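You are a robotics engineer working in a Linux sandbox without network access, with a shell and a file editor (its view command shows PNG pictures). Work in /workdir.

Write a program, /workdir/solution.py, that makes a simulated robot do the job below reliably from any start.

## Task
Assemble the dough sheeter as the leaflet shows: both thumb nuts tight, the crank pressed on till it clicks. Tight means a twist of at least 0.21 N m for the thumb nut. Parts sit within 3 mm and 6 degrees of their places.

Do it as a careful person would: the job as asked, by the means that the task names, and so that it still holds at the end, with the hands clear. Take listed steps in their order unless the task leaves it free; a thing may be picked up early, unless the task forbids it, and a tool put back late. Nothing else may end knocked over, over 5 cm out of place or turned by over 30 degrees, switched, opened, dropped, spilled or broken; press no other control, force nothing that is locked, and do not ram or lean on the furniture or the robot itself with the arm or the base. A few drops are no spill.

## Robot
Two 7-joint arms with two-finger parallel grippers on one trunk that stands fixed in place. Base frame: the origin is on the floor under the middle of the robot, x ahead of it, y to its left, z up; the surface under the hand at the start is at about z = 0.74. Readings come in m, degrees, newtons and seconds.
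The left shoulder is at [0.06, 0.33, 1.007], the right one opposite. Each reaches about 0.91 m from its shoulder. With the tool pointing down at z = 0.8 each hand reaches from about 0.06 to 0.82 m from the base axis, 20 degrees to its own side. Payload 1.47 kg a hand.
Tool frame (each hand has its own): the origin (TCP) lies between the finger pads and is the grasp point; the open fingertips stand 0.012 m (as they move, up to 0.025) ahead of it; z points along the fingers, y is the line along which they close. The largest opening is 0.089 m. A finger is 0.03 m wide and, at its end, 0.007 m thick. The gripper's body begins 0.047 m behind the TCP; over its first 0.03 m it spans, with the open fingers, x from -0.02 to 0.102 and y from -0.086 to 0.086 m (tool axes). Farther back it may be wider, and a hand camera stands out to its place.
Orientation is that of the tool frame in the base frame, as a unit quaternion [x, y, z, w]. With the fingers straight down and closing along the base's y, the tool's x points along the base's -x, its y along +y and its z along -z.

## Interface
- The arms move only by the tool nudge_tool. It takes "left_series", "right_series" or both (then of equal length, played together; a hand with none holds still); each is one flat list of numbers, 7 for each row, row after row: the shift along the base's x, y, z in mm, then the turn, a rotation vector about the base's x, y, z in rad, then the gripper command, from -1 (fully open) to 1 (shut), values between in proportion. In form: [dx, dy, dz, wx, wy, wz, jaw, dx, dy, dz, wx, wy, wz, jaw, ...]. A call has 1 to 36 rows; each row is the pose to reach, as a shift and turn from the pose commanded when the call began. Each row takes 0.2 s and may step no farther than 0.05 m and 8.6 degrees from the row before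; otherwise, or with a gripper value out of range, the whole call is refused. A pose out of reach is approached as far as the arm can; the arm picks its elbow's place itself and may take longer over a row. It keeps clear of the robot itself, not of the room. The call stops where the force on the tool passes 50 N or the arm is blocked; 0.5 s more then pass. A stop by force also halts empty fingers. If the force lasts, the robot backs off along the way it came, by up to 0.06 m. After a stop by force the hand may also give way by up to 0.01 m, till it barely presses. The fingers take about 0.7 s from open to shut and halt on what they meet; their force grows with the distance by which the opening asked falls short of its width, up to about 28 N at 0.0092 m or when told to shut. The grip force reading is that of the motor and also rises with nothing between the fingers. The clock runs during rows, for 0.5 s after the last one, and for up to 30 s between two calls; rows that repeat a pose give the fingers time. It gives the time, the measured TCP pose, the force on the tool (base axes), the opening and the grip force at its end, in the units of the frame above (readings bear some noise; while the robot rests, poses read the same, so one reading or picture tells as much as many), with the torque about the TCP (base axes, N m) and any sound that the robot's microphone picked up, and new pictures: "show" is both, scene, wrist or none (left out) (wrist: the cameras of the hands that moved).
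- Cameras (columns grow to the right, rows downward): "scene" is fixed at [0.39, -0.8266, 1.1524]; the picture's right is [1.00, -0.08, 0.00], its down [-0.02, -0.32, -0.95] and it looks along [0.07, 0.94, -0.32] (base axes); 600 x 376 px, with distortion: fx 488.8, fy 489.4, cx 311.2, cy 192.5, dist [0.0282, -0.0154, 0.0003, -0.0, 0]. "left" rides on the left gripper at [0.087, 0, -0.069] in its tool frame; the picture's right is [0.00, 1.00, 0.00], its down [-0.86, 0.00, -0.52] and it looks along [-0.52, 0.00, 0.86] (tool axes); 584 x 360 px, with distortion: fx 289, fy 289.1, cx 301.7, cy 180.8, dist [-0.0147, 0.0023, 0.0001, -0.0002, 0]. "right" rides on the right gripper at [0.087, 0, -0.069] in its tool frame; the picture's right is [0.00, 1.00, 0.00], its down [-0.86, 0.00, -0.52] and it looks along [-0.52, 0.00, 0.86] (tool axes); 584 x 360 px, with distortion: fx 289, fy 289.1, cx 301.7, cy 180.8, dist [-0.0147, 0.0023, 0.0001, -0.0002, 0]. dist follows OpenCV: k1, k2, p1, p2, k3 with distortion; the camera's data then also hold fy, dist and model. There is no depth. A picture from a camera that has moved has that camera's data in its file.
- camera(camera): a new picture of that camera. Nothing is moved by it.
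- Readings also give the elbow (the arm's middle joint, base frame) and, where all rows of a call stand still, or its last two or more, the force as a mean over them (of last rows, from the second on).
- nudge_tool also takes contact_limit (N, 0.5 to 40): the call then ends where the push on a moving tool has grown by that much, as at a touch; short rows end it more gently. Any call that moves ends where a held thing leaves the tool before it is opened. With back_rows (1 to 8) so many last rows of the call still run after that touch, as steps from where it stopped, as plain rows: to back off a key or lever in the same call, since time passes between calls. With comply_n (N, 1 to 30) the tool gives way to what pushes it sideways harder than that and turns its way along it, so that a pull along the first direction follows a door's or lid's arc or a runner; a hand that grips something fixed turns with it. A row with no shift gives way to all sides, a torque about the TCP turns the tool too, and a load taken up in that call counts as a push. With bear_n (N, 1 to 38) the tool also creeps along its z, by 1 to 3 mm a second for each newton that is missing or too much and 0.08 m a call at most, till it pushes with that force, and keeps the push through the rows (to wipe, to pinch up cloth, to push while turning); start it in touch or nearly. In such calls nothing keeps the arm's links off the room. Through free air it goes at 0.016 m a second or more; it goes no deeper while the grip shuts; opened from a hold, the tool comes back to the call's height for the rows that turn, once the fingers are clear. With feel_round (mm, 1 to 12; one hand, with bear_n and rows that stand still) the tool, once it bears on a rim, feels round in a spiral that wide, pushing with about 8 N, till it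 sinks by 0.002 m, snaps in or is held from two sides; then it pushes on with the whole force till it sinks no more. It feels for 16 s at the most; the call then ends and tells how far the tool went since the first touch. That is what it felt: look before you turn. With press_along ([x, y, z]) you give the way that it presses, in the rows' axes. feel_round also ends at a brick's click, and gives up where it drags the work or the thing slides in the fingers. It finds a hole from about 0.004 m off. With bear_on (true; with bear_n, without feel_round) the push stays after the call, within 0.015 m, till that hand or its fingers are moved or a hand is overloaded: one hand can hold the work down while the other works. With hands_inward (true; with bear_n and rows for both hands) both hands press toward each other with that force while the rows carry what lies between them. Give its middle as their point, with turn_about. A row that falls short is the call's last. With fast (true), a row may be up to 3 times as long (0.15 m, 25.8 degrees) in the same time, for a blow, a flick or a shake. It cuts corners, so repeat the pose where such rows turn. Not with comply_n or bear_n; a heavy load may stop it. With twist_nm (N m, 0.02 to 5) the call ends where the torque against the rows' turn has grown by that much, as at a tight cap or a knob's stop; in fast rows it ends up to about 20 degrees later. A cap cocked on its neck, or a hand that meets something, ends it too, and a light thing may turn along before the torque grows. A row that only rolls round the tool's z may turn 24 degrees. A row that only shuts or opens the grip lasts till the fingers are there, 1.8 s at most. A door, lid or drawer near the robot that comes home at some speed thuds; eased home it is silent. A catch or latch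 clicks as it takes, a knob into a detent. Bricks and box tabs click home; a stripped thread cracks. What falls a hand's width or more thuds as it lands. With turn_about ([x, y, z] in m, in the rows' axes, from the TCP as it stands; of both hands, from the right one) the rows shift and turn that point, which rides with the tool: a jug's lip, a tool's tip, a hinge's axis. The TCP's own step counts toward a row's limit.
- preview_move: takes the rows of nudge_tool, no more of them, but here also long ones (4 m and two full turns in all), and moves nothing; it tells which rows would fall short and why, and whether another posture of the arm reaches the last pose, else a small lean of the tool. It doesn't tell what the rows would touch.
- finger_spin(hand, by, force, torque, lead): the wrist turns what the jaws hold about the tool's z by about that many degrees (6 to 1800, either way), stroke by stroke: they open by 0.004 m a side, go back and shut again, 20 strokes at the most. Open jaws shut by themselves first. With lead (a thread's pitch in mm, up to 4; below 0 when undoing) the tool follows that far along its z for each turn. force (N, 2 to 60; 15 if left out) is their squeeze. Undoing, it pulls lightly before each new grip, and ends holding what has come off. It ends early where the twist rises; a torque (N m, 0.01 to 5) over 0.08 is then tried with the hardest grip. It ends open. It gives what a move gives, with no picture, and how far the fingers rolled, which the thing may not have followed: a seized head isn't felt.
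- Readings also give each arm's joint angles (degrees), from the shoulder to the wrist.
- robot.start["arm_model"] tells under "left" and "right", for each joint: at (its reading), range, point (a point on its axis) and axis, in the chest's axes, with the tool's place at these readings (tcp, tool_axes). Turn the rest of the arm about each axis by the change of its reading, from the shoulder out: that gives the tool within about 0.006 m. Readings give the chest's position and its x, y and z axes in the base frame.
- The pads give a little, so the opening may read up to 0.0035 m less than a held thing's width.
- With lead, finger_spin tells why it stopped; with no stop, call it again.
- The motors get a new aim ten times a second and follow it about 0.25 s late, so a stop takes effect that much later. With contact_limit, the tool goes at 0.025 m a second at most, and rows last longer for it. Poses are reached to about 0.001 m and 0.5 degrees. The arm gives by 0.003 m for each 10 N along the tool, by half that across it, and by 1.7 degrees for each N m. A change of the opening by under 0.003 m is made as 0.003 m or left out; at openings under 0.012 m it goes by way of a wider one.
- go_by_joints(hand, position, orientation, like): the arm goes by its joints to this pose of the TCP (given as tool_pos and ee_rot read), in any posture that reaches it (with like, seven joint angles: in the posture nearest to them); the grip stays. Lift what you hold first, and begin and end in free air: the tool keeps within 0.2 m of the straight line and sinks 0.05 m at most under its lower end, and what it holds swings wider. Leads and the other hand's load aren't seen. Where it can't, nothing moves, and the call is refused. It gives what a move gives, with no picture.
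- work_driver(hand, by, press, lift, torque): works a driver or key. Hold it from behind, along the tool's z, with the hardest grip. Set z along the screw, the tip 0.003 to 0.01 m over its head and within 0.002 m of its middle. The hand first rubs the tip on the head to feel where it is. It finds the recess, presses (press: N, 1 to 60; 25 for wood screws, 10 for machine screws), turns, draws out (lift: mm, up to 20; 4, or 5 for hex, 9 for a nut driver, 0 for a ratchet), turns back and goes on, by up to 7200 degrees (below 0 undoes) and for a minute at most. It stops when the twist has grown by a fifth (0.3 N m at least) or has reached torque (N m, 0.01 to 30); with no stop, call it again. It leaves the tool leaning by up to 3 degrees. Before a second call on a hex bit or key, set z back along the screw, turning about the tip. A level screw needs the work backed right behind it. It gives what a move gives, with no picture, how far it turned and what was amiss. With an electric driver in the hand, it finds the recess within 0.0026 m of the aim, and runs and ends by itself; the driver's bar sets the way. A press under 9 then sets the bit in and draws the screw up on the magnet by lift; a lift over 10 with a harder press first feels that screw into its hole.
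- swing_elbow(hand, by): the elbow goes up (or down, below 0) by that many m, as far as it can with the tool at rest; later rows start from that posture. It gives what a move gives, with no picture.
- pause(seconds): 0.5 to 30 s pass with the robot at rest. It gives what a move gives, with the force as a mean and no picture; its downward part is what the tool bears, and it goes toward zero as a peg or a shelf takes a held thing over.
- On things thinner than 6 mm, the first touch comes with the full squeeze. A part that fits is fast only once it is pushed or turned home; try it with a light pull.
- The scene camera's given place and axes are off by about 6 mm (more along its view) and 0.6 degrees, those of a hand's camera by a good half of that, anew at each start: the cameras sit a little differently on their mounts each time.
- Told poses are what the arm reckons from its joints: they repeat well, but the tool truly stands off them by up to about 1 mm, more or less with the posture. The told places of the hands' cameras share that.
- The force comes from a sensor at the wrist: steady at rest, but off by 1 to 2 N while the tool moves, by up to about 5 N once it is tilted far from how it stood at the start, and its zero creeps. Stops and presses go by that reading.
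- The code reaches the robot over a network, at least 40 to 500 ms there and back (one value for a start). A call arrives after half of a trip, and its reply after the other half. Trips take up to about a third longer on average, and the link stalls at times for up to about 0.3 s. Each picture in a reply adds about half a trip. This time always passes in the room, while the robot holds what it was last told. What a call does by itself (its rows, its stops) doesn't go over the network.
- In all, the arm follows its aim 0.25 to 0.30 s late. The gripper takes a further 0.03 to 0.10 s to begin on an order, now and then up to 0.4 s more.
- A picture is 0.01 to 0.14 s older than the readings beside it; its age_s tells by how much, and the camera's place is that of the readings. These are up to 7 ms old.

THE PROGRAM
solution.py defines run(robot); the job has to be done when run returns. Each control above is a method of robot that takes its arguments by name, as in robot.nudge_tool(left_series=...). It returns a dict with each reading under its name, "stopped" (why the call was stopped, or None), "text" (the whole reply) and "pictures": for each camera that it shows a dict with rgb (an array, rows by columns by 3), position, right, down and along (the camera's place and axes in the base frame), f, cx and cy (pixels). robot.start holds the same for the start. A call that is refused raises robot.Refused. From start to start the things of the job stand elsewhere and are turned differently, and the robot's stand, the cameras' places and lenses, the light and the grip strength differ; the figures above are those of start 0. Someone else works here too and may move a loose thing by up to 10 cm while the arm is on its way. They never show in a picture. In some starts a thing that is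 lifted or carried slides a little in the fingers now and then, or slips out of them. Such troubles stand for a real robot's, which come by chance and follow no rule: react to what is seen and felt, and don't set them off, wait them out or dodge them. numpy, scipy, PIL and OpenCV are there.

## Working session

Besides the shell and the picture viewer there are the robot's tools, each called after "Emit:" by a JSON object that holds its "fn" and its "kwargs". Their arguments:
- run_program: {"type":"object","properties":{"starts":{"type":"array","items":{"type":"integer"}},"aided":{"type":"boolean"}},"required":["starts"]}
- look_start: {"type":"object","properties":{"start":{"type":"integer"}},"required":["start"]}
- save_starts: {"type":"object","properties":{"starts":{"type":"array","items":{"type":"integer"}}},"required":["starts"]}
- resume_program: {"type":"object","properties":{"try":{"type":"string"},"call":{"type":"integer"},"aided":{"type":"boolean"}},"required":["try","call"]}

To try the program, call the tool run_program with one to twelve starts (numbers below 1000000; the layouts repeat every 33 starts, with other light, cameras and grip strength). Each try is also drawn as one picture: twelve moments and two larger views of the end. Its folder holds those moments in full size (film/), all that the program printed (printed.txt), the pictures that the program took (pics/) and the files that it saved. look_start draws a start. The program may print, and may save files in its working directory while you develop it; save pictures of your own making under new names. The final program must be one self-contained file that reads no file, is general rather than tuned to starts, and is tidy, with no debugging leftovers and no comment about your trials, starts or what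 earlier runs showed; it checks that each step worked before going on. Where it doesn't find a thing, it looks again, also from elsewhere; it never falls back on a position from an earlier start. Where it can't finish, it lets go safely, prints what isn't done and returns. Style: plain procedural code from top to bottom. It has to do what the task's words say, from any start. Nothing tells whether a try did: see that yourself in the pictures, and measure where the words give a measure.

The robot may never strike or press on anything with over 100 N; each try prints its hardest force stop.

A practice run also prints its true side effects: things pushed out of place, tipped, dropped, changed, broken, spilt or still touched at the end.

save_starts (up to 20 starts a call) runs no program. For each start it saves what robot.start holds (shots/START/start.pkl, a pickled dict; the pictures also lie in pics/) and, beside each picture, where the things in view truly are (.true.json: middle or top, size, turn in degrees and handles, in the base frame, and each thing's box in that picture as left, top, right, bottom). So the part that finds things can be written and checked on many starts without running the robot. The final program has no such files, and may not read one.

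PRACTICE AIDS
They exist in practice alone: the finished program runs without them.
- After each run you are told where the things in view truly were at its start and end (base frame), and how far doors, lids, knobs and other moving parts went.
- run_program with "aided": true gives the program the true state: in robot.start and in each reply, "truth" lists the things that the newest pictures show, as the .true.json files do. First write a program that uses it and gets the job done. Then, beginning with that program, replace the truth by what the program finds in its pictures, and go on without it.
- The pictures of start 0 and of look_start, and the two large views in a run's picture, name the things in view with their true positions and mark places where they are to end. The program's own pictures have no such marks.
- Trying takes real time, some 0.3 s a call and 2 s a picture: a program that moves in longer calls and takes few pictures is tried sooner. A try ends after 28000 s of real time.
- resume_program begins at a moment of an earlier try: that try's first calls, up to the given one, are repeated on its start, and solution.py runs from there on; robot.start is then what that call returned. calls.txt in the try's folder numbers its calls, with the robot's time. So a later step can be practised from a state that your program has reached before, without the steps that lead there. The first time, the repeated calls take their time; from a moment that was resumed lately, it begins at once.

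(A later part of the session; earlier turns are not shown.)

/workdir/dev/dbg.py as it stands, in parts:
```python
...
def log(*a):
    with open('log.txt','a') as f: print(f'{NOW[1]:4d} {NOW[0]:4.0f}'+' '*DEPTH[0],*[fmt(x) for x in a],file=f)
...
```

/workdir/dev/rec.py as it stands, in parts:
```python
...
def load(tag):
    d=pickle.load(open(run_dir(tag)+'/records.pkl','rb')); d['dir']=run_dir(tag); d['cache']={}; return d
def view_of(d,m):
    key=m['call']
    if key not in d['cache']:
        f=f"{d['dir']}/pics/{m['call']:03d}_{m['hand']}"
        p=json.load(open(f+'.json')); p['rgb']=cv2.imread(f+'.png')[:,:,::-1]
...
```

```bash
cd /workdir/dev; python3 - <<'E'
import re
s=open('rec.py').read()
s=s.replace("""d['cache']={}; return d""","""d['cache']={}
    cams=[int(l.split()[0]) for l in open(d['dir']+'/calls.txt') if l.split()[-1]=='camera']
    files=sorted([f[:-4] for f in glob.glob(d['dir']+'/pics/*.png') if not os.path.basename(f).startswith('000')],key=lambda f:int(os.path.basename(f).split('_')[0]))
    d['files']=dict(zip(cams,files)); d['refused']=[int(l.split()[0]) for l in open(d['dir']+'/log.txt') if 'REFUSED' in l]
    return d""")
s=s.replace("""f=f"{d['dir']}/pics/{m['call']:03d}_{m['hand']}\"""","""f=d['files'][key-sum(k<key for k in d['refused'])]""")
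open('rec.py','w').write(s)
E
grep REFUSED ../runs/017_start67/log.txt | cut -c1-220; sed -n 504,600p ../runs/017_start67/log.txt | cut -c1-200
```

```text
1618 3042    REFUSED go_by_joints it found no way there; nothing moved
1700 3257    REFUSED go_by_joints it found no way there; nothing moved
1867 3696    REFUSED go_by_joints it found no way there; nothing moved
 751 1309 install: top bridge <0.0 0.0 123.3|0 0 0>
 751 1309  inspect: top bridge<92.6 -300.3 7.0|0 0 -0>s0.74
 758 1320   search top bridge<93.0 -299.9 7.6|0 -0 -0>s0.74 False err[0.1 0.6 0.3]t0
 758 1320   refind top bridge (755, 758) [0.4 0.4 0.7 -0.1 -0.5 -0.1] 0.74 err[0.1 0.6 0.3]t0
 758 1320  =inspect True
 758 1320  plan top bridge<93.0 -299.9 7.6|0 -0 -0>s0.74 <0.0 0.0 123.3|0 0 0> -> (right c0.0 grip(w46 c0.1 tip[0.0 0.0 -4.0] z[0.0 0.0 -1.0]) tool<92.9 -299.9 26.8|127 127 0> spot=None)
 758 1320  pick_up: right top bridge<93.0 -299.9 7.6|0 -0 -0>s0.74 <93.0 -299.9 7.6|0 -0 -0> grip(w46 c0.1 tip[0.0 0.0 -4.0] z[0.0 0.0 -1.0])
 762 1328   refind top bridge (762) [-0.2 -0.2 -0.2 -0.1 0.2 0.1] 0.64 err[-0.1 0.4 0.1]t0
 765 1334   jaws right 0 -> 46.00 F [0.6 -0.2 0.0]
 766 1335  =pick_up True
 766 1335  put_in: right <0.0 0.0 123.3|0 0 0>
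 766 1335   choose_goal right <0.0 0.0 123.3|0 0 0> -> (<0.0 -0.0 123.3|0 0 0>, 0.00)
 769 1340   refind top bridge (769) [0.1 -0.3 -7.7 0.4 -0.0 -0.1] 0.45 err[-0.6 -0.2 -0.8]t0
 769 1340   refind frame (769) [-0.7 8.1 -1.0 -0.0 0.1 0.4] 0.37 
 769 1340   choose_goal right <0.0 0.0 123.3|0 0 0> -> (<0.0 0.0 123.3|0 0 0>, 0.00)
 772 1342   refind top bridge (772) [-0.0 -0.0 -0.0 0.1 0.0 -0.0] 0.45 err[-0.0 0.4 -0.8]t0
 772 1342   refind frame (772) [-4.9 8.8 -1.1 -0.1 0.1 -0.7] 0.41 
 774 1345   refind top bridge (774) [0.0 0.0 0.0 -0.1 0.0 0.0] 0.46 err[-0.3 -0.0 -0.6]t0
 774 1345   refind frame (774) [3.0 8.8 0.3 -0.1 0.0 -0.6] -0.35 
 774 1345   line_up right <0.0 0.0 123.3|0 0 0> -> (<-0.1 -0.2 150.3|127 127 -0>, 0.00)
 776 1349   >>  stopped in row 4 (right hand): TOUCH; the commanded pose now lies on the row's line, as far along as the tool got right at [0.6 0.5 172.3] F [0.3 -0.3 -1.9] w 46.00
 778 1351   choose_goal right <0.0 0.0 123.3|0 0 0> -> (<0.0 0.0 123.3|0 0 0>, 0.00)
 781 1353   refind top bridge (781) [-0.0 -0.1 -0.0 0.0 0.1 -0.0] 0.47 err[-0.5 0.4 -0.8]t0
 781 1353   refind frame (781) [4.9 14.5 -0.9 0.1 0.0 0.4] 0.47 
 783 1356   refind top bridge (783) [0.0 0.1 0.0 -0.1 -0.0 -0.0] 0.42 err[-0.1 0.8 -0.9]t0
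 783 1356   refind frame (783) [1.6 -0.1 -0.5 0.0 -0.0 0.3] 0.36 
 785 1358   refind top bridge (785) [0.0 -0.0 -0.0 -0.0 0.0 0.0] 0.47 err[-0.5 0.5 -1.6]t0
 785 1358   refind frame (785) [1.3 -1.2 -0.6 0.1 0.0 0.6] 0.35 
 785 1358   line_up right <0.0 0.0 123.3|0 0 0> -> (<0.9 -1.4 149.7|126 128 -0>, 0.00)
 787 1361   >>  stopped in row 4 (right hand): TOUCH; the commanded pose now lies on the row's line, as far along as the tool got right at [1.3 -0.9 172.3] F [0.6 -0.5 -1.8] w 46.00
 790 1364   >>  stopped in row 3 (right hand): TOUCH; the commanded pose now lies on the row's line, as far along as the tool got right at [2.2 -1.5 171.9] F [0.4 -0.3 -2.2] w 46.00
 793 1368   >>  stopped in row 3 (right hand): TOUCH; the commanded pose now lies on the row's line, as far along as the tool got right at [1.3 -1.3 171.3] F [0.2 -0.5 -1.5] w 46.00
 796 1371   >>  stopped in row 3 (right hand): TOUCH; the commanded pose now lies on the row's line, as far along as the tool got right at [0.8 -0.4 170.9] F [0.4 -0.7 -1.7] w 46.00
 799 1374   >>  stopped in row 3 (right hand): TOUCH; the commanded pose now lies on the row's line, as far along as the tool got right at [0.5 -1.7 170.5] F [0.2 -0.2 -1.9] w 46.00
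 802 1378   >>  stopped in row 3 (right hand): TOUCH; the commanded pose now lies on the row's line, as far along as the tool got right at [0.5 -1.9 170.1] F [0.5 -0.3 -1.7] w 46.00
 805 1381   >>  stopped in row 3 (right hand): TOUCH; the commanded pose now lies on the row's line, as far along as the tool got right at [1.7 -2.2 169.8] F [0.4 -0.5 -2.0] w 46.00
 807 1383   choose_goal right <0.0 0.0 123.3|0 0 0> -> (<0.0 0.0 123.3|0 0 0>, 0.00)
 810 1385   refind top bridge (810) [-0.0 0.3 0.2 1.6 0.1 0.2] 0.48 err[-0.1 1.0 -0.7]t2
 810 1385   refind frame (810) [7.4 -2.9 -1.2 0.1 -0.0 0.8] 0.43 
 812 1388   refind top bridge (812) [0.0 0.1 0.1 0.0 0.0 -0.0] 0.46 err[0.2 1.0 -0.6]t1
 812 1388   refind frame (812) [1.0 -0.4 -0.7 0.0 0.0 -0.4] 0.35 
 812 1388   line_up right <0.0 0.0 123.3|0 0 0> -> (<0.6 -0.3 149.4|127 126 -2>, 0.00)
 814 1392   >>  stopped in row 4 (right hand): TOUCH; the commanded pose now lies on the row's line, as far along as the tool got right at [0.7 -0.1 171.5] F [0.5 -0.6 -1.5] w 46.00
 817 1395   >>  stopped in row 3 (right hand): TOUCH; the commanded pose now lies on the row's line, as far along as the tool got right at [1.8 -0.2 171.2] F [0.5 -0.7 -1.3] w 46.00
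 820 1398   >>  stopped in row 3 (right hand): TOUCH; the commanded pose now lies on the row's line, as far along as the tool got right at [0.7 1.0 171.1] F [0.4 -0.3 -2.1] w 46.00
 823 1401   >>  stopped in row 3 (right hand): TOUCH; the commanded pose now lies on the row's line, as far along as the tool got right at [0.6 0.4 170.9] F [0.5 -0.8 -1.4] w 46.00
 826 1405   >>  stopped in row 3 (right hand): TOUCH; the commanded pose now lies on the row's line, as far along as the tool got right at [0.5 0.8 170.2] F [0.6 -0.5 -2.4] w 46.00
 829 1408   >>  stopped in row 4 (right hand): TOUCH; the commanded pose now lies on the row's line, as far along as the tool got right at [0.8 -1.0 168.5] F [0.5 -0.4 -2.3] w 46.00
 832 1412   >>  stopped in row 3 (right hand): TOUCH; the commanded pose now lies on the row's line, as far along as the tool got right at [0.9 -1.1 167.8] F [0.2 -0.3 -2.1] w 46.00
 835 1415   >>  stopped in row 3 (right hand): TOUCH; the commanded pose now lies on the row's line, as far along as the tool got right at [2.8 1.0 167.4] F [0.4 -0.4 -2.3] w 46.00
 838 1418   >>  stopped in row 3 (right hand): TOUCH; the commanded pose now lies on the row's line, as far along as the tool got right at [1.5 1.1 167.4] F [0.2 -0.7 -1.5] w 46.00
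 841 1422   >>  stopped in row 3 (right hand): TOUCH; the commanded pose now lies on the row's line, as far along as the tool got right at [-0.6 1.4 167.0] F [0.6 -0.4 -1.6] w 46.00
 844 1425   >>  stopped in row 3 (right hand): TOUCH; the commanded pose now lies on the row's line, as far along as the tool got right at [-1.3 0.3 166.5] F [0.3 -0.3 -2.0] w 46.00
 847 1428   >>  stopped in row 3 (right hand): TOUCH; the commanded pose now lies on the row's line, as far along as the tool got right at [-1.6 -0.9 166.2] F [0.3 -0.6 -2.2] w 46.00
 850 1432   >>  stopped in row 3 (right hand): TOUCH; the commanded pose now lies on the row's line, as far along as the tool got right at [-0.2 -2.2 165.7] F [0.5 -0.1 -1.8] w 46.00
 853 1435   >>  stopped in row 3 (right hand): TOUCH; the commanded pose now lies on the row's line, as far along as the tool got right at [1.7 -2.1 165.6] F [0.3 -0.4 -1.8] w 46.00
 856 1438   >>  stopped in row 3 (right hand): TOUCH; the commanded pose now lies on the row's line, as far along as the tool got right at [3.1 -1.1 165.2] F [0.4 -0.8 -1.3] w 46.00
 858 1440  =put_in False
 858 1440  set_down: right <82.5 -323.8 7.4|-0 -0 -1>
 862 1447   refind top bridge (862) [0.0 1.1 0.6 5.4 -0.1 -0.0] 0.59 err[-0.2 1.6 -0.9]t6
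 864 1451   >>  stopped in row 7 (right hand): TOUCH; the commanded pose now lies on the row's line, as far along as the tool got right at [86.8 -321.1 33.3] F [0.3 -0.5 -2.1] w 46.00
 865 1452   jaws right 54.00 -> 53.60 F [0.4 -0.4 0.0]
 867 1454  =set_down None
 867 1454  inspect: top bridge<82.6 -323.7 7.4|-0 -0 -1>s0.74
 873 1462   search top bridge<82.5 -324.8 7.1|-1 0 179>s0.74 False err[-0.2 0.4 -0.2]t0
 873 1462   refind top bridge (870, 873) [-0.1 -1.1 -0.2 -0.2 -0.3 -0.1] 0.74 err[-0.2 0.4 -0.2]t0
 873 1462  =inspect True
 873 1462  plan top bridge<82.5 -324.8 7.1|-1 0 179>s0.74 <0.0 0.0 123.3|0 0 0> -> (right c0.4 grip(w46 c0.1 tip[0.0 0.0 -4.0] z[0.0 0.0 -1.0]) tool<82.3 -324.7 26.3|128 126 0> spot=None)
 873 1462  pick_up: right top bridge<82.5 -324.8 7.1|-1 0 179>s0.74 <82.5 -324.8 7.1|-1 0 179> grip(w46 c0.1 tip[0.0 0.0 -4.0] z[0.0 0.0 -1.0])
 877 1471   refind top bridge (877) [0.4 0.2 0.1 0.1 0.3 0.1] 0.73 err[0.3 0.6 -0.1]t0
 880 1476   jaws right 0 -> 46.00 F [0.7 -0.2 0.2]
 881 1478  =pick_up True
 881 1478  put_in: right <0.0 0.0 123.3|0 0 0>
 881 1478   choose_goal right <0.0 0.0 123.3|0 0 0> -> (<0.0 0.0 123.3|0 0 0>, 0.00)
 885 1485   refind top bridge (885) [-0.1 0.1 -1.0 -0.3 -0.1 -0.1] 0.43 err[0.1 0.3 -0.4]t0
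 885 1485   refind frame (885) [-7.4 18.2 -1.9 -0.0 -0.2 -0.3] 0.34 
 887 1488   refind top bridge (887) [-0.0 -0.3 -0.4 -0.3 -0.0 0.0] 0.43 err[-0.3 -0.2 -0.8]t0
 887 1488   refind frame (887) [0.6 -3.9 -3.3 -0.1 0.1 -1.3] 0.42 
 889 1490   refind top bridge (889) [0.0 -0.0 0.0 -0.0 -0.0 -0.0] 0.40 err[-0.1 0.3 -0.9]t0
 889 1490   refind frame (889) [1.4 8.1 -1.2 0.0 0.0 -0.7] 0.04 
 891 1492   refind top bridge (891) [-0.0 0.0 -0.0 -0.0 -0.0 -0.0] 0.40 err[-0.4 0.2 -0.9]t0
 891 1492   refind frame (891) [0.9 -9.8 -1.6 0.0 -0.0 0.3] 0.49 
 893 1495   refind top bridge (893) [0.0 0.0 -0.0 -0.0 -0.1 -0.0] 0.40 err[-0.7 -0.4 -0.6]t1
 893 1495   refind frame (893) [11.1 -4.3 -1.3 -0.2 0.0 0.1] -0.19 
 893 1495   line_up right <0.0 0.0 123.3|0 0 0> -> (<0.2 0.1 143.7|-127 127 1>, 0.00)
 895 1498   >>  stopped in row 5 (right hand): TOUCH; the commanded pose now lies on the row's line, as far along as the tool got right at [0.5 -0.4 164.8] F [0.5 -0.4 -2.1] w 46.00
 897 1500   choose_goal right <0.0 0.0 123.3|0 0 0> -> (<0.0 0.0 123.3|-0 0 180>, 0.00)
 901 1507   refind top bridge (901) [-0.0 -0.1 0.0 -0.5 0.1 -0.0] 0.38 err[-0.2 0.3 -1.0]t1
 901 1507   refind frame (901) [-2.4 0.0 -0.7 0.1 0.1 0.3] 0.32 
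 903 1510   refind top bridge (903) [-0.0 0.0 0.0 -0.1 0.0 -0.0] 0.37 err[-0.1 0.6 -1.5]t0
 903 1510   refind frame (903) [0.6 1.1 -0.6 -0.0 -0.0 1.0] 0.02 
 903 1510   line_up right <0.0 0.0 123.3|0 0 0> -> (<-0.2 -0.3 143.7|127 127 1>, 0.00)
 905 1514   >>  stopped in row 4 (right hand): TOUCH; the commanded pose now lies on the row's line, as far along as the tool got right at [-0.0 -0.0 165.8] F [0.5 -0.4 -1.4] w 46.00
 908 1517   >>  stopped in row 3 (right hand): TOUCH; the commanded pose now lies on the row's line, as far along as the tool got right at [0.9 -0.8 165.2] F [0.4 -0.7 -1.2] w 46.00
 911 1520   >>  stopped in row 3 (right hand): TOUCH; the commanded pose now lies on the row's line, as far along as the tool got right at [0.2 0.2 164.3] F [0.4 -0.2 -2.1] w 46.00
 914 1524   >>  stopped in row 3 (right hand): TOUCH; the commanded pose now lies on the row's line, as far along as the tool got right at [-0.2 0.6 163.5] F [0.5 -0.2 -1.6] w 46.00
 917 1527   >>  stopped in row 3 (right hand): TOUCH; the commanded pose now lies on the row's line, as far along as the tool got right at [-1.0 -0.6 163.6] F [0.7 -0.4 -1.8] w 46.00
```

```bash
cd /workdir/dev; export OMP_NUM_THREADS=1 OPENBLAS_NUM_THREADS=1; python3 rec.py 17_67 769:frame 772:frame 774:frame 783:frame 885:frame 891:frame
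```

```text
(no output)
```

View /workdir/tmp/l.png

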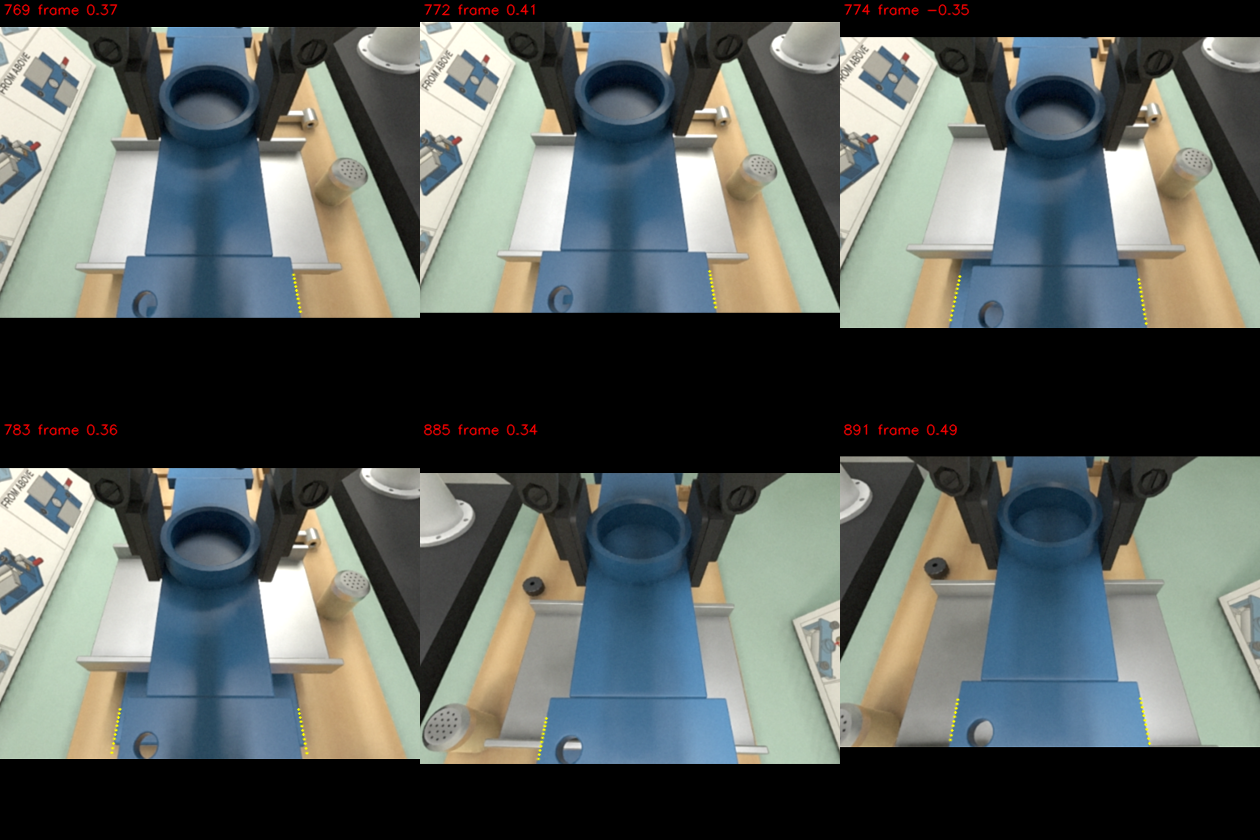

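```bash
cd /workdir/runs; grep "refind frame" 017_start67/log.txt | head -48 | cut -c1-110; echo; grep "refind frame" 017_start66/log.txt | cut -c1-110
```

```text
  24   44  refind frame (17) [-4.4 2.1 0.8 0.2 -0.2 -0.8] 0.76 
  24   44  refind frame (20) [-4.5 1.0 0.0 0.4 0.3 -0.7] 0.73 
  24   44  refind frame (24) [-4.7 1.8 0.3 0.4 -0.1 -0.6] 0.61 
  51   88  refind frame (44) [1.5 -7.5 4.5 -0.1 -0.1 0.5] 0.76 
  51   88  refind frame (47) [-7.2 4.9 0.2 -0.1 0.1 0.4] 0.72 
  51   88  refind frame (51) [-6.2 -5.5 -1.1 0.0 -0.0 0.3] 0.68 
  85  166   refind frame (85) [0.4 -0.8 0.4 -0.2 -0.1 -0.1] 0.74 
  87  169   refind frame (87) [0.7 -0.4 0.2 -0.1 -0.1 -0.0] 0.74 
  96  183   refind frame (96) [0.5 -0.2 0.3 -0.1 -0.1 -0.2] 0.67 
 100  191   refind frame (100) [-0.4 0.1 0.1 0.0 0.0 -0.2] 0.60 
 123  234   refind frame (123) [0.5 0.6 0.9 0.0 0.0 0.1] 0.67 
 125  237   refind frame (125) [0.5 0.2 0.7 -0.0 -0.0 0.1] 0.66 
 134  251   refind frame (134) [0.1 0.0 0.3 0.0 0.0 -0.0] 0.69 
 137  256   refind frame (137) [-0.2 -0.5 0.6 -0.0 0.0 0.2] 0.70 
 155  286   refind frame (155) [-0.8 0.2 0.2 0.1 0.1 0.1] 0.64 
 159  290   refind frame (159) [-0.5 0.3 0.4 0.1 0.0 0.2] 0.67 
 161  292   refind frame (161) [-0.5 0.3 0.4 0.1 0.1 0.2] 0.70 
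 170  306   refind frame (170) [-0.7 0.4 0.4 0.0 0.2 0.0] 0.60 
 192  354   refind frame (192) [0.4 -0.5 -0.4 -0.2 -0.0 -0.2] 0.67 
 194  356   refind frame (194) [0.3 -0.4 -0.3 -0.1 -0.0 -0.1] 0.65 
 203  370   refind frame (203) [-0.2 -0.2 -0.2 -0.1 -0.0 -0.2] 0.67 
 206  375   refind frame (206) [0.1 -0.0 0.0 -0.0 -0.1 -0.1] 0.60 
 284  518   refind frame (284) [0.1 0.7 0.7 0.1 0.0 0.1] 0.70 
 286  520   refind frame (286) [0.6 0.4 0.6 0.1 -0.0 0.1] 0.70 
 295  534   refind frame (295) [0.5 0.0 0.2 0.0 -0.1 0.1] 0.65 
 298  539   refind frame (298) [-0.1 -0.5 0.4 -0.0 0.0 0.1] 0.69 
 316  570   refind frame (316) [-0.6 0.3 0.6 0.1 0.0 0.2] 0.71 
 345  616   refind frame (345) [-0.9 0.1 0.3 0.1 0.1 0.1] 0.68 
 374  664   refind frame (374) [-0.5 0.1 0.3 0.1 0.0 0.1] 0.68 
 453  790   refind frame (453) [-0.1 0.3 0.5 0.1 0.0 0.0] 0.67 
 511  891   refind frame (511) [0.3 -0.5 0.1 0.0 0.0 -0.2] 0.74 
 545  955   refind frame (545) [-0.1 0.6 0.5 0.1 0.0 0.0] 0.72 
 547  958   refind frame (547) [-0.2 0.3 0.6 0.1 0.1 0.0] 0.73 
 555  969   refind frame (555) [-0.6 0.2 0.1 0.0 0.2 -0.1] 0.62 
 558  974   refind frame (558) [0.6 0.1 0.2 0.0 -0.0 -0.0] 0.59 
 576 1004   refind frame (576) [-0.6 -0.1 0.6 -0.1 0.1 0.1] 0.71 
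 578 1007   refind frame (578) [-0.4 -0.4 0.7 -0.1 0.0 0.1] 0.68 
 586 1017   refind frame (586) [-0.3 -0.3 0.6 -0.1 0.1 0.1] 0.63 
 637 1113   refind frame (637) [0.7 0.2 0.5 0.1 0.0 0.1] 0.71 
 639 1116   refind frame (639) [0.5 0.1 0.7 0.0 0.0 -0.0] 0.70 
 647 1126   refind frame (647) [1.0 0.3 0.8 0.0 -0.0 0.0] 0.62 
 691 1224   refind frame (691) [-0.0 -0.7 0.3 -0.1 -0.1 -0.1] 0.62 
 693 1227   refind frame (693) [-0.0 -0.7 0.0 -0.1 -0.1 -0.1] 0.72 
 701 1237   refind frame (701) [0.0 -0.6 -0.1 -0.1 0.0 -0.2] 0.60 
 722 1273   refind frame (722) [-0.1 0.1 -0.3 -0.0 0.0 -0.1] 0.62 
 724 1276   refind frame (724) [0.2 -0.3 -0.5 -0.1 -0.0 -0.1] 0.60 
 732 1285   refind frame (732) [-0.1 -0.2 -0.4 -0.0 -0.0 -0.0] 0.63 
 734 1288   refind frame (734) [0.3 0.1 -0.0 -0.1 0.0 -0.0] 0.61 

  24   41  refind frame (17) [-5.2 -3.5 3.2 0.0 -0.1 -0.1] 0.73 
  24   41  refind frame (20) [0.8 -10.3 1.6 -0.5 0.3 -0.0] 0.68 
  24   41  refind frame (24) [1.4 -4.7 0.2 -0.7 -0.1 0.0] 0.67 
  52   81  refind frame (44) [0.7 -2.2 -2.2 -0.3 -0.0 -0.4] 0.74 
  52   81  refind frame (48) [-0.6 0.4 -2.6 -0.0 0.6 -0.3] 0.62 
  52   81  refind frame (52) [0.2 0.3 -2.8 0.3 0.0 0.1] 0.63 
  87  162   refind frame (87) [-1.2 -0.7 0.3 -0.2 0.2 0.0] 0.67 
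  89  165   refind frame (89) [-0.8 -0.6 0.6 -0.1 0.1 0.1] 0.67 
  98  178   refind frame (98) [-0.5 0.0 0.3 -0.0 0.1 -0.0] 0.58 
 102  186   refind frame (102) [0.3 0.1 0.4 -0.1 -0.1 0.1] 0.66 
 162  293   refind frame (162) [0.3 0.0 -0.4 -0.2 -0.0 0.2] 0.71 
 164  296   refind frame (164) [0.5 0.1 -0.1 -0.1 -0.0 0.1] 0.72 
 173  308   refind frame (173) [0.1 0.4 -0.0 -0.1 0.0 0.1] 0.65 
 177  316   refind frame (177) [0.4 0.0 0.1 0.1 -0.0 -0.0] 0.55 
```

```bash
cd /workdir/runs; sed -n 1,67p 017_start67/log.txt | cut -c1-230
```

```text
   0    0 survey:
  24   44  refind frame (17) [-4.4 2.1 0.8 0.2 -0.2 -0.8] 0.76 
  24   44  refind frame (20) [-4.5 1.0 0.0 0.4 0.3 -0.7] 0.73 
  24   44  refind frame (24) [-4.7 1.8 0.3 0.4 -0.1 -0.6] 0.61 
  51   88  refind frame (44) [1.5 -7.5 4.5 -0.1 -0.1 0.5] 0.76 
  51   88  refind frame (47) [-7.2 4.9 0.2 -0.1 0.1 0.4] 0.72 
  51   88  refind frame (51) [-6.2 -5.5 -1.1 0.0 -0.0 0.3] 0.68 
  64  104  find 15 -> (top bridge<92.7 -300.5 7.0|0 0 -0>s0.74, white roller<19.4 279.7 27.3|51 1 -172>s0.66, feed plate<-6.5 -405.3 13.9|-0 -4 178>s0.57, feed plate<-105.4 -340.3 15.0|-0 0 0>s0.57, steel roller<89.2 280.2 26.9|0 
  64  104 =survey True
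  64  104 install: bottom bearing <0.0 -85.0 49.0|0 0 0>
  64  104  inspect: bottom bearing<-137.2 150.9 9.3|-0 -0 -87>s0.55
  71  138   search bottom bearing<-138.4 151.0 8.1|0 -0 -86>s0.60 True err[-0.7 0.5 -0.2]t0
  71  138   refind bottom bearing (68, 71) [-1.2 0.1 -1.3 0.6 0.1 0.1] 0.60 err[-0.7 0.5 -0.3]t0
  71  138   drop_stale (view68, view71) bottom bearing<-138.4 151.0 8.1|0 -0 -86>s0.60 -> (crank handle)
  71  138   find 1 -> ()
  71  138  =inspect True
  71  138  plan bottom bearing<-138.4 151.0 8.1|0 -0 -86>s0.60 <0.0 -85.0 49.0|0 0 0> -> (right c2.0 grip(w23 c0.6 tip[0.0 0.0 -6.0] z[0.0 0.0 -1.0]) tool<-138.4 151.0 27.0|123 131 0> spot=None)
  71  138  pick_up: right bottom bearing<-138.4 151.0 8.1|0 -0 -86>s0.60 <-138.4 151.0 8.1|0 -0 -86> grip(w23 c0.6 tip[0.0 0.0 -6.0] z[0.0 0.0 -1.0])
  77  154   refind bottom bearing (77) [0.8 0.0 0.1 -0.0 -0.0 -0.4] 0.54 err[0.1 0.5 -0.1]t0
  80  159   jaws right 0 -> 22.70 F [0.2 -0.4 0.2]
  81  160  =pick_up True
  81  160  put_in: right <0.0 -85.0 49.0|0 0 0>
  81  160   choose_goal right <0.0 -85.0 49.0|0 0 0> -> (<0.0 -85.0 49.0|-0 0 180>, 37.76)
  85  166   refind bottom bearing (85) [0.3 -0.1 0.5 0.1 0.1 -0.1] 0.63 err[0.3 0.3 0.9]t0
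  85  166   refind frame (85) [0.4 -0.8 0.4 -0.2 -0.1 -0.1] 0.74 
  87  169   refind bottom bearing (87) [0.1 0.0 0.1 -0.0 0.2 -0.0] 0.58 err[0.2 0.2 0.3]t0
  87  169   refind frame (87) [0.7 -0.4 0.2 -0.1 -0.1 -0.0] 0.74 
  87  169   line_up right <0.0 -85.0 49.0|0 0 0> -> (<0.2 -85.0 67.6|180 0 1>, 37.76)
  89  174  =put_in True
  89  174  finish: right bottom bearing<-137.8 151.2 8.2|-0 -0 -87>s0.60 <0.0 -85.0 49.0|0 0 0>
  90  175   jaws right 31.00 -> 30.80 F [0.0 0.1 -0.1]
  96  183   refind frame (96) [0.5 -0.2 0.3 -0.1 -0.1 -0.2] 0.67 
  96  183   refind bottom bearing (96) [0.1 0.1 -0.7 0.2 -0.1 1.4] 0.17 err[0.2 0.5 -0.2]t0
 100  191   refind frame (100) [-0.4 0.1 0.1 0.0 0.0 -0.2] 0.60 
 100  191   refind bottom bearing (96, 100) [0.4 -0.0 -0.5 0.1 -0.0 1.6] 0.23 err[0.4 0.4 -0.0]t0
 100  191   see_in_seat right bottom bearing<0.1 -85.0 49.0|-0 0 0>s0.60 <0.0 -85.0 49.0|0 0 0> -> <0.4 -85.0 48.5|0 -0 2>
 100  191  =finish True
 100  191 =install True
 100  191 install: bottom bearing <0.0 85.0 49.0|0 0 0>
 100  191  inspect: bottom bearing<-134.6 399.8 8.7|-0 -0 49>s0.51
 111  212   search bottom bearing<-134.7 399.7 8.4|-0 0 49>s0.56 True err[-0.6 0.2 0.3]t0
 111  212   refind bottom bearing (108, 111) [-0.2 -0.0 -0.4 0.5 0.6 0.3] 0.56 err[-0.6 0.2 0.3]t0
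 111  212   drop_stale (view108, view111) bottom bearing<-134.7 399.7 8.4|-0 0 49>s0.56 -> (middle bearing)
 111  212   find 2 -> ()
 111  212  =inspect True
 111  212  plan bottom bearing<-134.7 399.7 8.4|-0 0 49>s0.56 <0.0 85.0 49.0|0 0 0> -> (left c5.1 grip(w23 c1.1 tip[-0.5 0.0 -1.9] z[-0.3 0.0 -1.0]) tool<-130.8 404.2 30.5|157 72 -21> spot=None)
 111  212  pick_up: left bottom bearing<-134.7 399.7 8.4|-0 0 49>s0.56 <-134.7 399.7 8.4|-0 0 49> grip(w23 c1.1 tip[-0.5 0.0 -1.9] z[-0.3 0.0 -1.0])
 116  223   refind bottom bearing (116) [0.0 0.0 0.1 -0.0 0.0 -0.3] 0.59 err[-0.5 0.2 0.3]t0
 119  228   jaws left 0 -> 23.10 F [0.6 0.4 0.1]
 120  229  =pick_up True
 120  229  put_in: left <0.0 85.0 49.0|0 0 0>
 120  229   choose_goal left <0.0 85.0 49.0|0 0 0> -> (<0.0 85.0 49.0|0 0 0>, 37.03)
 123  234   refind bottom bearing (123) [0.0 0.1 0.4 0.0 0.2 0.0] 0.62 err[0.5 0.1 1.0]t0
 123  234   refind frame (123) [0.5 0.6 0.9 0.0 0.0 0.1] 0.67 
 125  237   refind bottom bearing (125) [0.2 0.0 0.1 0.0 -0.1 0.0] 0.60 err[0.8 0.2 0.7]t0
 125  237   refind frame (125) [0.5 0.2 0.7 -0.0 -0.0 0.1] 0.66 
 125  237   line_up left <0.0 85.0 49.0|0 0 0> -> (<5.8 85.1 71.6|178 0 -23>, 37.03)
 127  241  =put_in True
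 127  241  finish: left bottom bearing<-134.6 399.7 8.5|-0 0 49>s0.56 <0.0 85.0 49.0|0 0 0>
 128  243   jaws left 31.00 -> 30.80 F [0.4 -0.2 0.0]
 134  251   refind frame (134) [0.1 0.0 0.3 0.0 0.0 -0.0] 0.69 
 134  251   refind bottom bearing (134) [0.2 0.2 -0.7 0.2 0.1 0.2] 0.25 err[0.3 0.7 -0.0]t0
 137  256   refind frame (137) [-0.2 -0.5 0.6 -0.0 0.0 0.2] 0.70 
 137  256   refind bottom bearing (134, 137) [0.3 0.3 -0.7 0.3 0.1 0.3] 0.35 err[0.4 0.7 -0.1]t0
 137  256   see_in_seat left bottom bearing<0.0 85.1 49.0|0 -0 -0>s0.56 <0.0 85.0 49.0|0 0 0> -> <0.3 85.3 48.3|0 0 0>
 137  256  =finish True
 137  256 =install True
```

```bash
cd /workdir/dev; export OMP_NUM_THREADS=1 OPENBLAS_NUM_THREADS=1; sed -n 169,260p ../runs/017_start67/log.txt | grep -v "refind frame" | cut -c1-190 | head -70; python3 rec.py 17_67 96 100 134 316 345 547
```

```text
 298  539 install: steel roller <0.0 0.0 98.0|0 0 0>
 298  539  inspect: steel roller<89.1 280.1 26.9|0 -26 -0>s0.51
 304  549   search steel roller<89.2 280.2 26.4|-0 27 0>s0.55 False err[-0.1 1.1 0.1]t90
 304  549   refind steel roller (301, 304) [0.2 0.1 -0.3 -0.4 0.6 0.3] 0.52 err[0.0 1.1 0.4]t90
 304  549  =inspect True
 304  549  plan steel roller<89.2 280.2 26.4|-0 27 0>s0.55 <0.0 0.0 98.0|0 0 0> -> (left c-0.1 grip(w36 c0.1 tip[0.0 0.0 -8.0] z[0.0 0.0 -1.0]) tool<89.2 280.2 42.6|127 127 -0> spot=None)
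 304  549  pick_up: left steel roller<89.2 280.2 26.4|-0 27 0>s0.55 <89.2 280.2 26.4|-0 -0 0> grip(w36 c0.1 tip[0.0 0.0 -8.0] z[0.0 0.0 -1.0])
 308  558   refind steel roller (308) [-0.4 -0.1 0.3 -0.1 0.0 -0.1] 0.42 err[-0.5 1.0 0.4]t90
 311  564   jaws left 0 -> 35.20 F [-0.7 -0.3 2.4]
 312  565  =pick_up True
 312  565  put_in: left <0.0 0.0 98.0|0 0 0>
 312  565   choose_goal left <0.0 0.0 98.0|0 0 0> -> (<-0.0 0.0 98.0|0 -0 0>, 0.00)
 316  570   refind steel roller (316) [-0.1 0.0 -0.1 0.2 0.0 0.2] 0.15 err[0.2 0.8 1.0]t90
 318  573   refind steel roller (318) [-0.0 0.1 0.1 0.0 -0.0 -0.0] 0.12 err[-0.5 1.0 0.2]t90
 318  573   line_up left <0.0 0.0 98.0|0 0 0> -> None
 318  573  =put_in False
 318  573  set_down: left <89.0 280.0 26.7|-0 -0 0>
 322  580   refind steel roller (322) [-0.1 -10.5 -10.7 -19.0 0.0 0.5] 0.40 err[-0.4 -9.2 -7.0]t90
 324  584   >>  stopped in row 3 (left hand): TOUCH; the commanded pose now lies on the row's line, as far along as the tool got left at [89.1 280.9 76.5] F [0.6 -0.1 -4.2] w 35.20
 325  585   jaws left 44.00 -> 43.60 F [-0.7 -0.1 -0.3]
 327  587  =set_down None
 327  587  inspect: steel roller<89.4 279.7 47.1|-0 -0 0>s0.55
 333  595   search steel roller<89.4 289.1 25.6|0 4 -0>s0.51 False err[-0.1 1.1 -0.7]t90
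 333  595   refind steel roller (330, 333) [3.4 2.3 -4.0 7.7 2.6 0.5] 0.20 err[3.4 -5.9 15.4]t90
 333  595  =inspect True
 333  595  plan steel roller<89.4 289.1 25.6|0 4 -0>s0.51 <0.0 0.0 98.0|0 0 0> -> (left c-0.1 grip(w36 c0.1 tip[0.0 0.0 8.0] z[0.0 0.0 1.0]) tool<89.4 289.0 41.9|-127 -127 -0> spot=None)
 333  595  pick_up: left steel roller<89.4 289.1 25.6|0 4 -0>s0.51 <89.4 289.1 25.6|0 180 0> grip(w36 c0.1 tip[0.0 0.0 8.0] z[0.0 0.0 1.0])
 337  604   refind steel roller (337) [0.2 0.1 0.4 -0.1 0.0 -0.0] 0.38 err[0.1 1.2 -0.3]t90
 340  610   jaws left 0 -> 35.20 F [-0.5 0.4 0.2]
 341  611  =pick_up True
 341  611  put_in: left <0.0 0.0 98.0|0 0 0>
 341  611   choose_goal left <0.0 0.0 98.0|0 0 0> -> (<0.0 0.0 98.0|-0 180 0>, 0.00)
 345  616   refind steel roller (345) [-0.1 0.0 0.7 -0.1 -0.0 0.0] 0.17 err[-0.3 0.4 0.0]t90
 347  620   refind steel roller (347) [-0.0 0.0 0.3 -0.2 -0.0 -0.1] 0.11 err[-0.1 0.8 0.3]t90
 347  620   line_up left <0.0 0.0 98.0|0 0 0> -> None
 347  620  =put_in False
 347  620  set_down: left <89.8 289.2 26.0|0 180 0>
 349  624   >>  stopped in row 15 (left hand): the held thing left the tool; the commanded pose is now the measured one left at [89.4 289.6 101.2] F [-0.2 0.2 0.0] w 0.00
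 349  624   travel left <89.9 289.2 71.9|-127 -127 -0> -> False
 349  624   lose steel roller<89.8 289.2 26.0|0 180 0>s0.51 [514.2 320.2 853.8] -> None
 349  624  =set_down None
 349  624  hunt: steel roller
 355  634   find 1 -> (steel roller<90.7 289.0 26.3|0 -21 1>s0.50)
 355  634  =hunt True
 355  634  inspect: steel roller<90.7 289.0 26.3|0 -21 1>s0.50
 362  644   search steel roller<90.3 289.1 25.3|0 34 1>s0.54 False err[-0.4 1.2 -1.1]t90
 362  644   refind steel roller (359, 362) [-0.1 -0.1 0.1 0.0 -0.8 0.0] 0.54 err[-0.1 0.9 0.1]t90
 362  644  =inspect True
 362  644  plan steel roller<90.3 289.1 25.3|0 34 1>s0.54 <0.0 0.0 98.0|0 0 0> -> (left c-0.1 grip(w36 c0.1 tip[0.0 0.0 8.0] z[0.0 0.0 1.0]) tool<90.3 289.0 41.5|-126 -128 -1> spot=None)
 362  644  pick_up: left steel roller<90.3 289.1 25.3|0 34 1>s0.54 <90.3 289.1 25.3|-1 180 1> grip(w36 c0.1 tip[0.0 0.0 8.0] z[0.0 0.0 1.0])
 366  652   refind steel roller (366) [0.1 -4.0 0.1 0.1 0.2 0.1] 0.41 err[-0.3 -2.8 -1.0]t90
 369  657   jaws left 0 -> 35.20 F [-0.9 -0.1 0.5]
 370  659  =pick_up True
 370  659  put_in: left <0.0 0.0 98.0|0 0 0>
 370  659   choose_goal left <0.0 0.0 98.0|0 0 0> -> (<0.0 -0.0 98.0|-0 180 0>, 0.00)
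 374  664   refind steel roller (374) [-0.1 0.4 1.7 -0.4 -0.0 0.1] 0.17 err[-0.5 -2.9 0.4]t89
 376  667   refind steel roller (376) [-0.1 0.1 0.4 -0.3 -0.0 -0.0] 0.14 err[0.2 -1.5 0.4]t90
 376  667   line_up left <0.0 0.0 98.0|0 0 0> -> None
 376  667  =put_in False
 376  667  set_down: left <90.5 285.1 25.4|1 -180 -1>
 380  674   refind steel roller (380) [-0.1 -2.2 -9.2 -12.4 -0.2 0.1] 0.43 err[-0.4 -4.8 -6.5]t91
 382  678   >>  stopped in row 4 (left hand): TOUCH; the commanded pose now lies on the row's line, as far along as the tool got left at [89.9 281.9 62.9] F [-0.8 -0.2 -3.3] w 35.20
 383  679   jaws left 44.00 -> 43.60 F [-0.7 0.1 0.0]
 385  681  =set_down None
 385  681  inspect: steel roller<90.1 285.5 38.8|1 -180 -1>s0.54
 391  689   search steel roller<90.5 290.0 26.2|0 -3 1>s0.51 False err[-0.2 1.1 -0.1]t90
 391  689   refind steel roller (388, 391) [2.5 2.7 -7.8 2.1 3.8 -1.0] 0.39 err[1.6 -0.8 4.2]t90
 391  689  =inspect True
 391  689  plan steel roller<90.5 290.0 26.2|0 -3 1>s0.51 <0.0 0.0 98.0|0 0 0> -> (left c-0.1 grip(w36 c0.1 tip[0.0 0.0 8.0] z[0.0 0.0 1.0]) tool<90.5 290.0 42.5|-126 -128 -0> spot=None)
 391  689  pick_up: left steel roller<90.5 290.0 26.2|0 -3 1>s0.51 <90.5 290.0 26.2|-1 180 0> grip(w36 c0.1 tip[0.0 0.0 8.0] z[0.0 0.0 1.0])
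```

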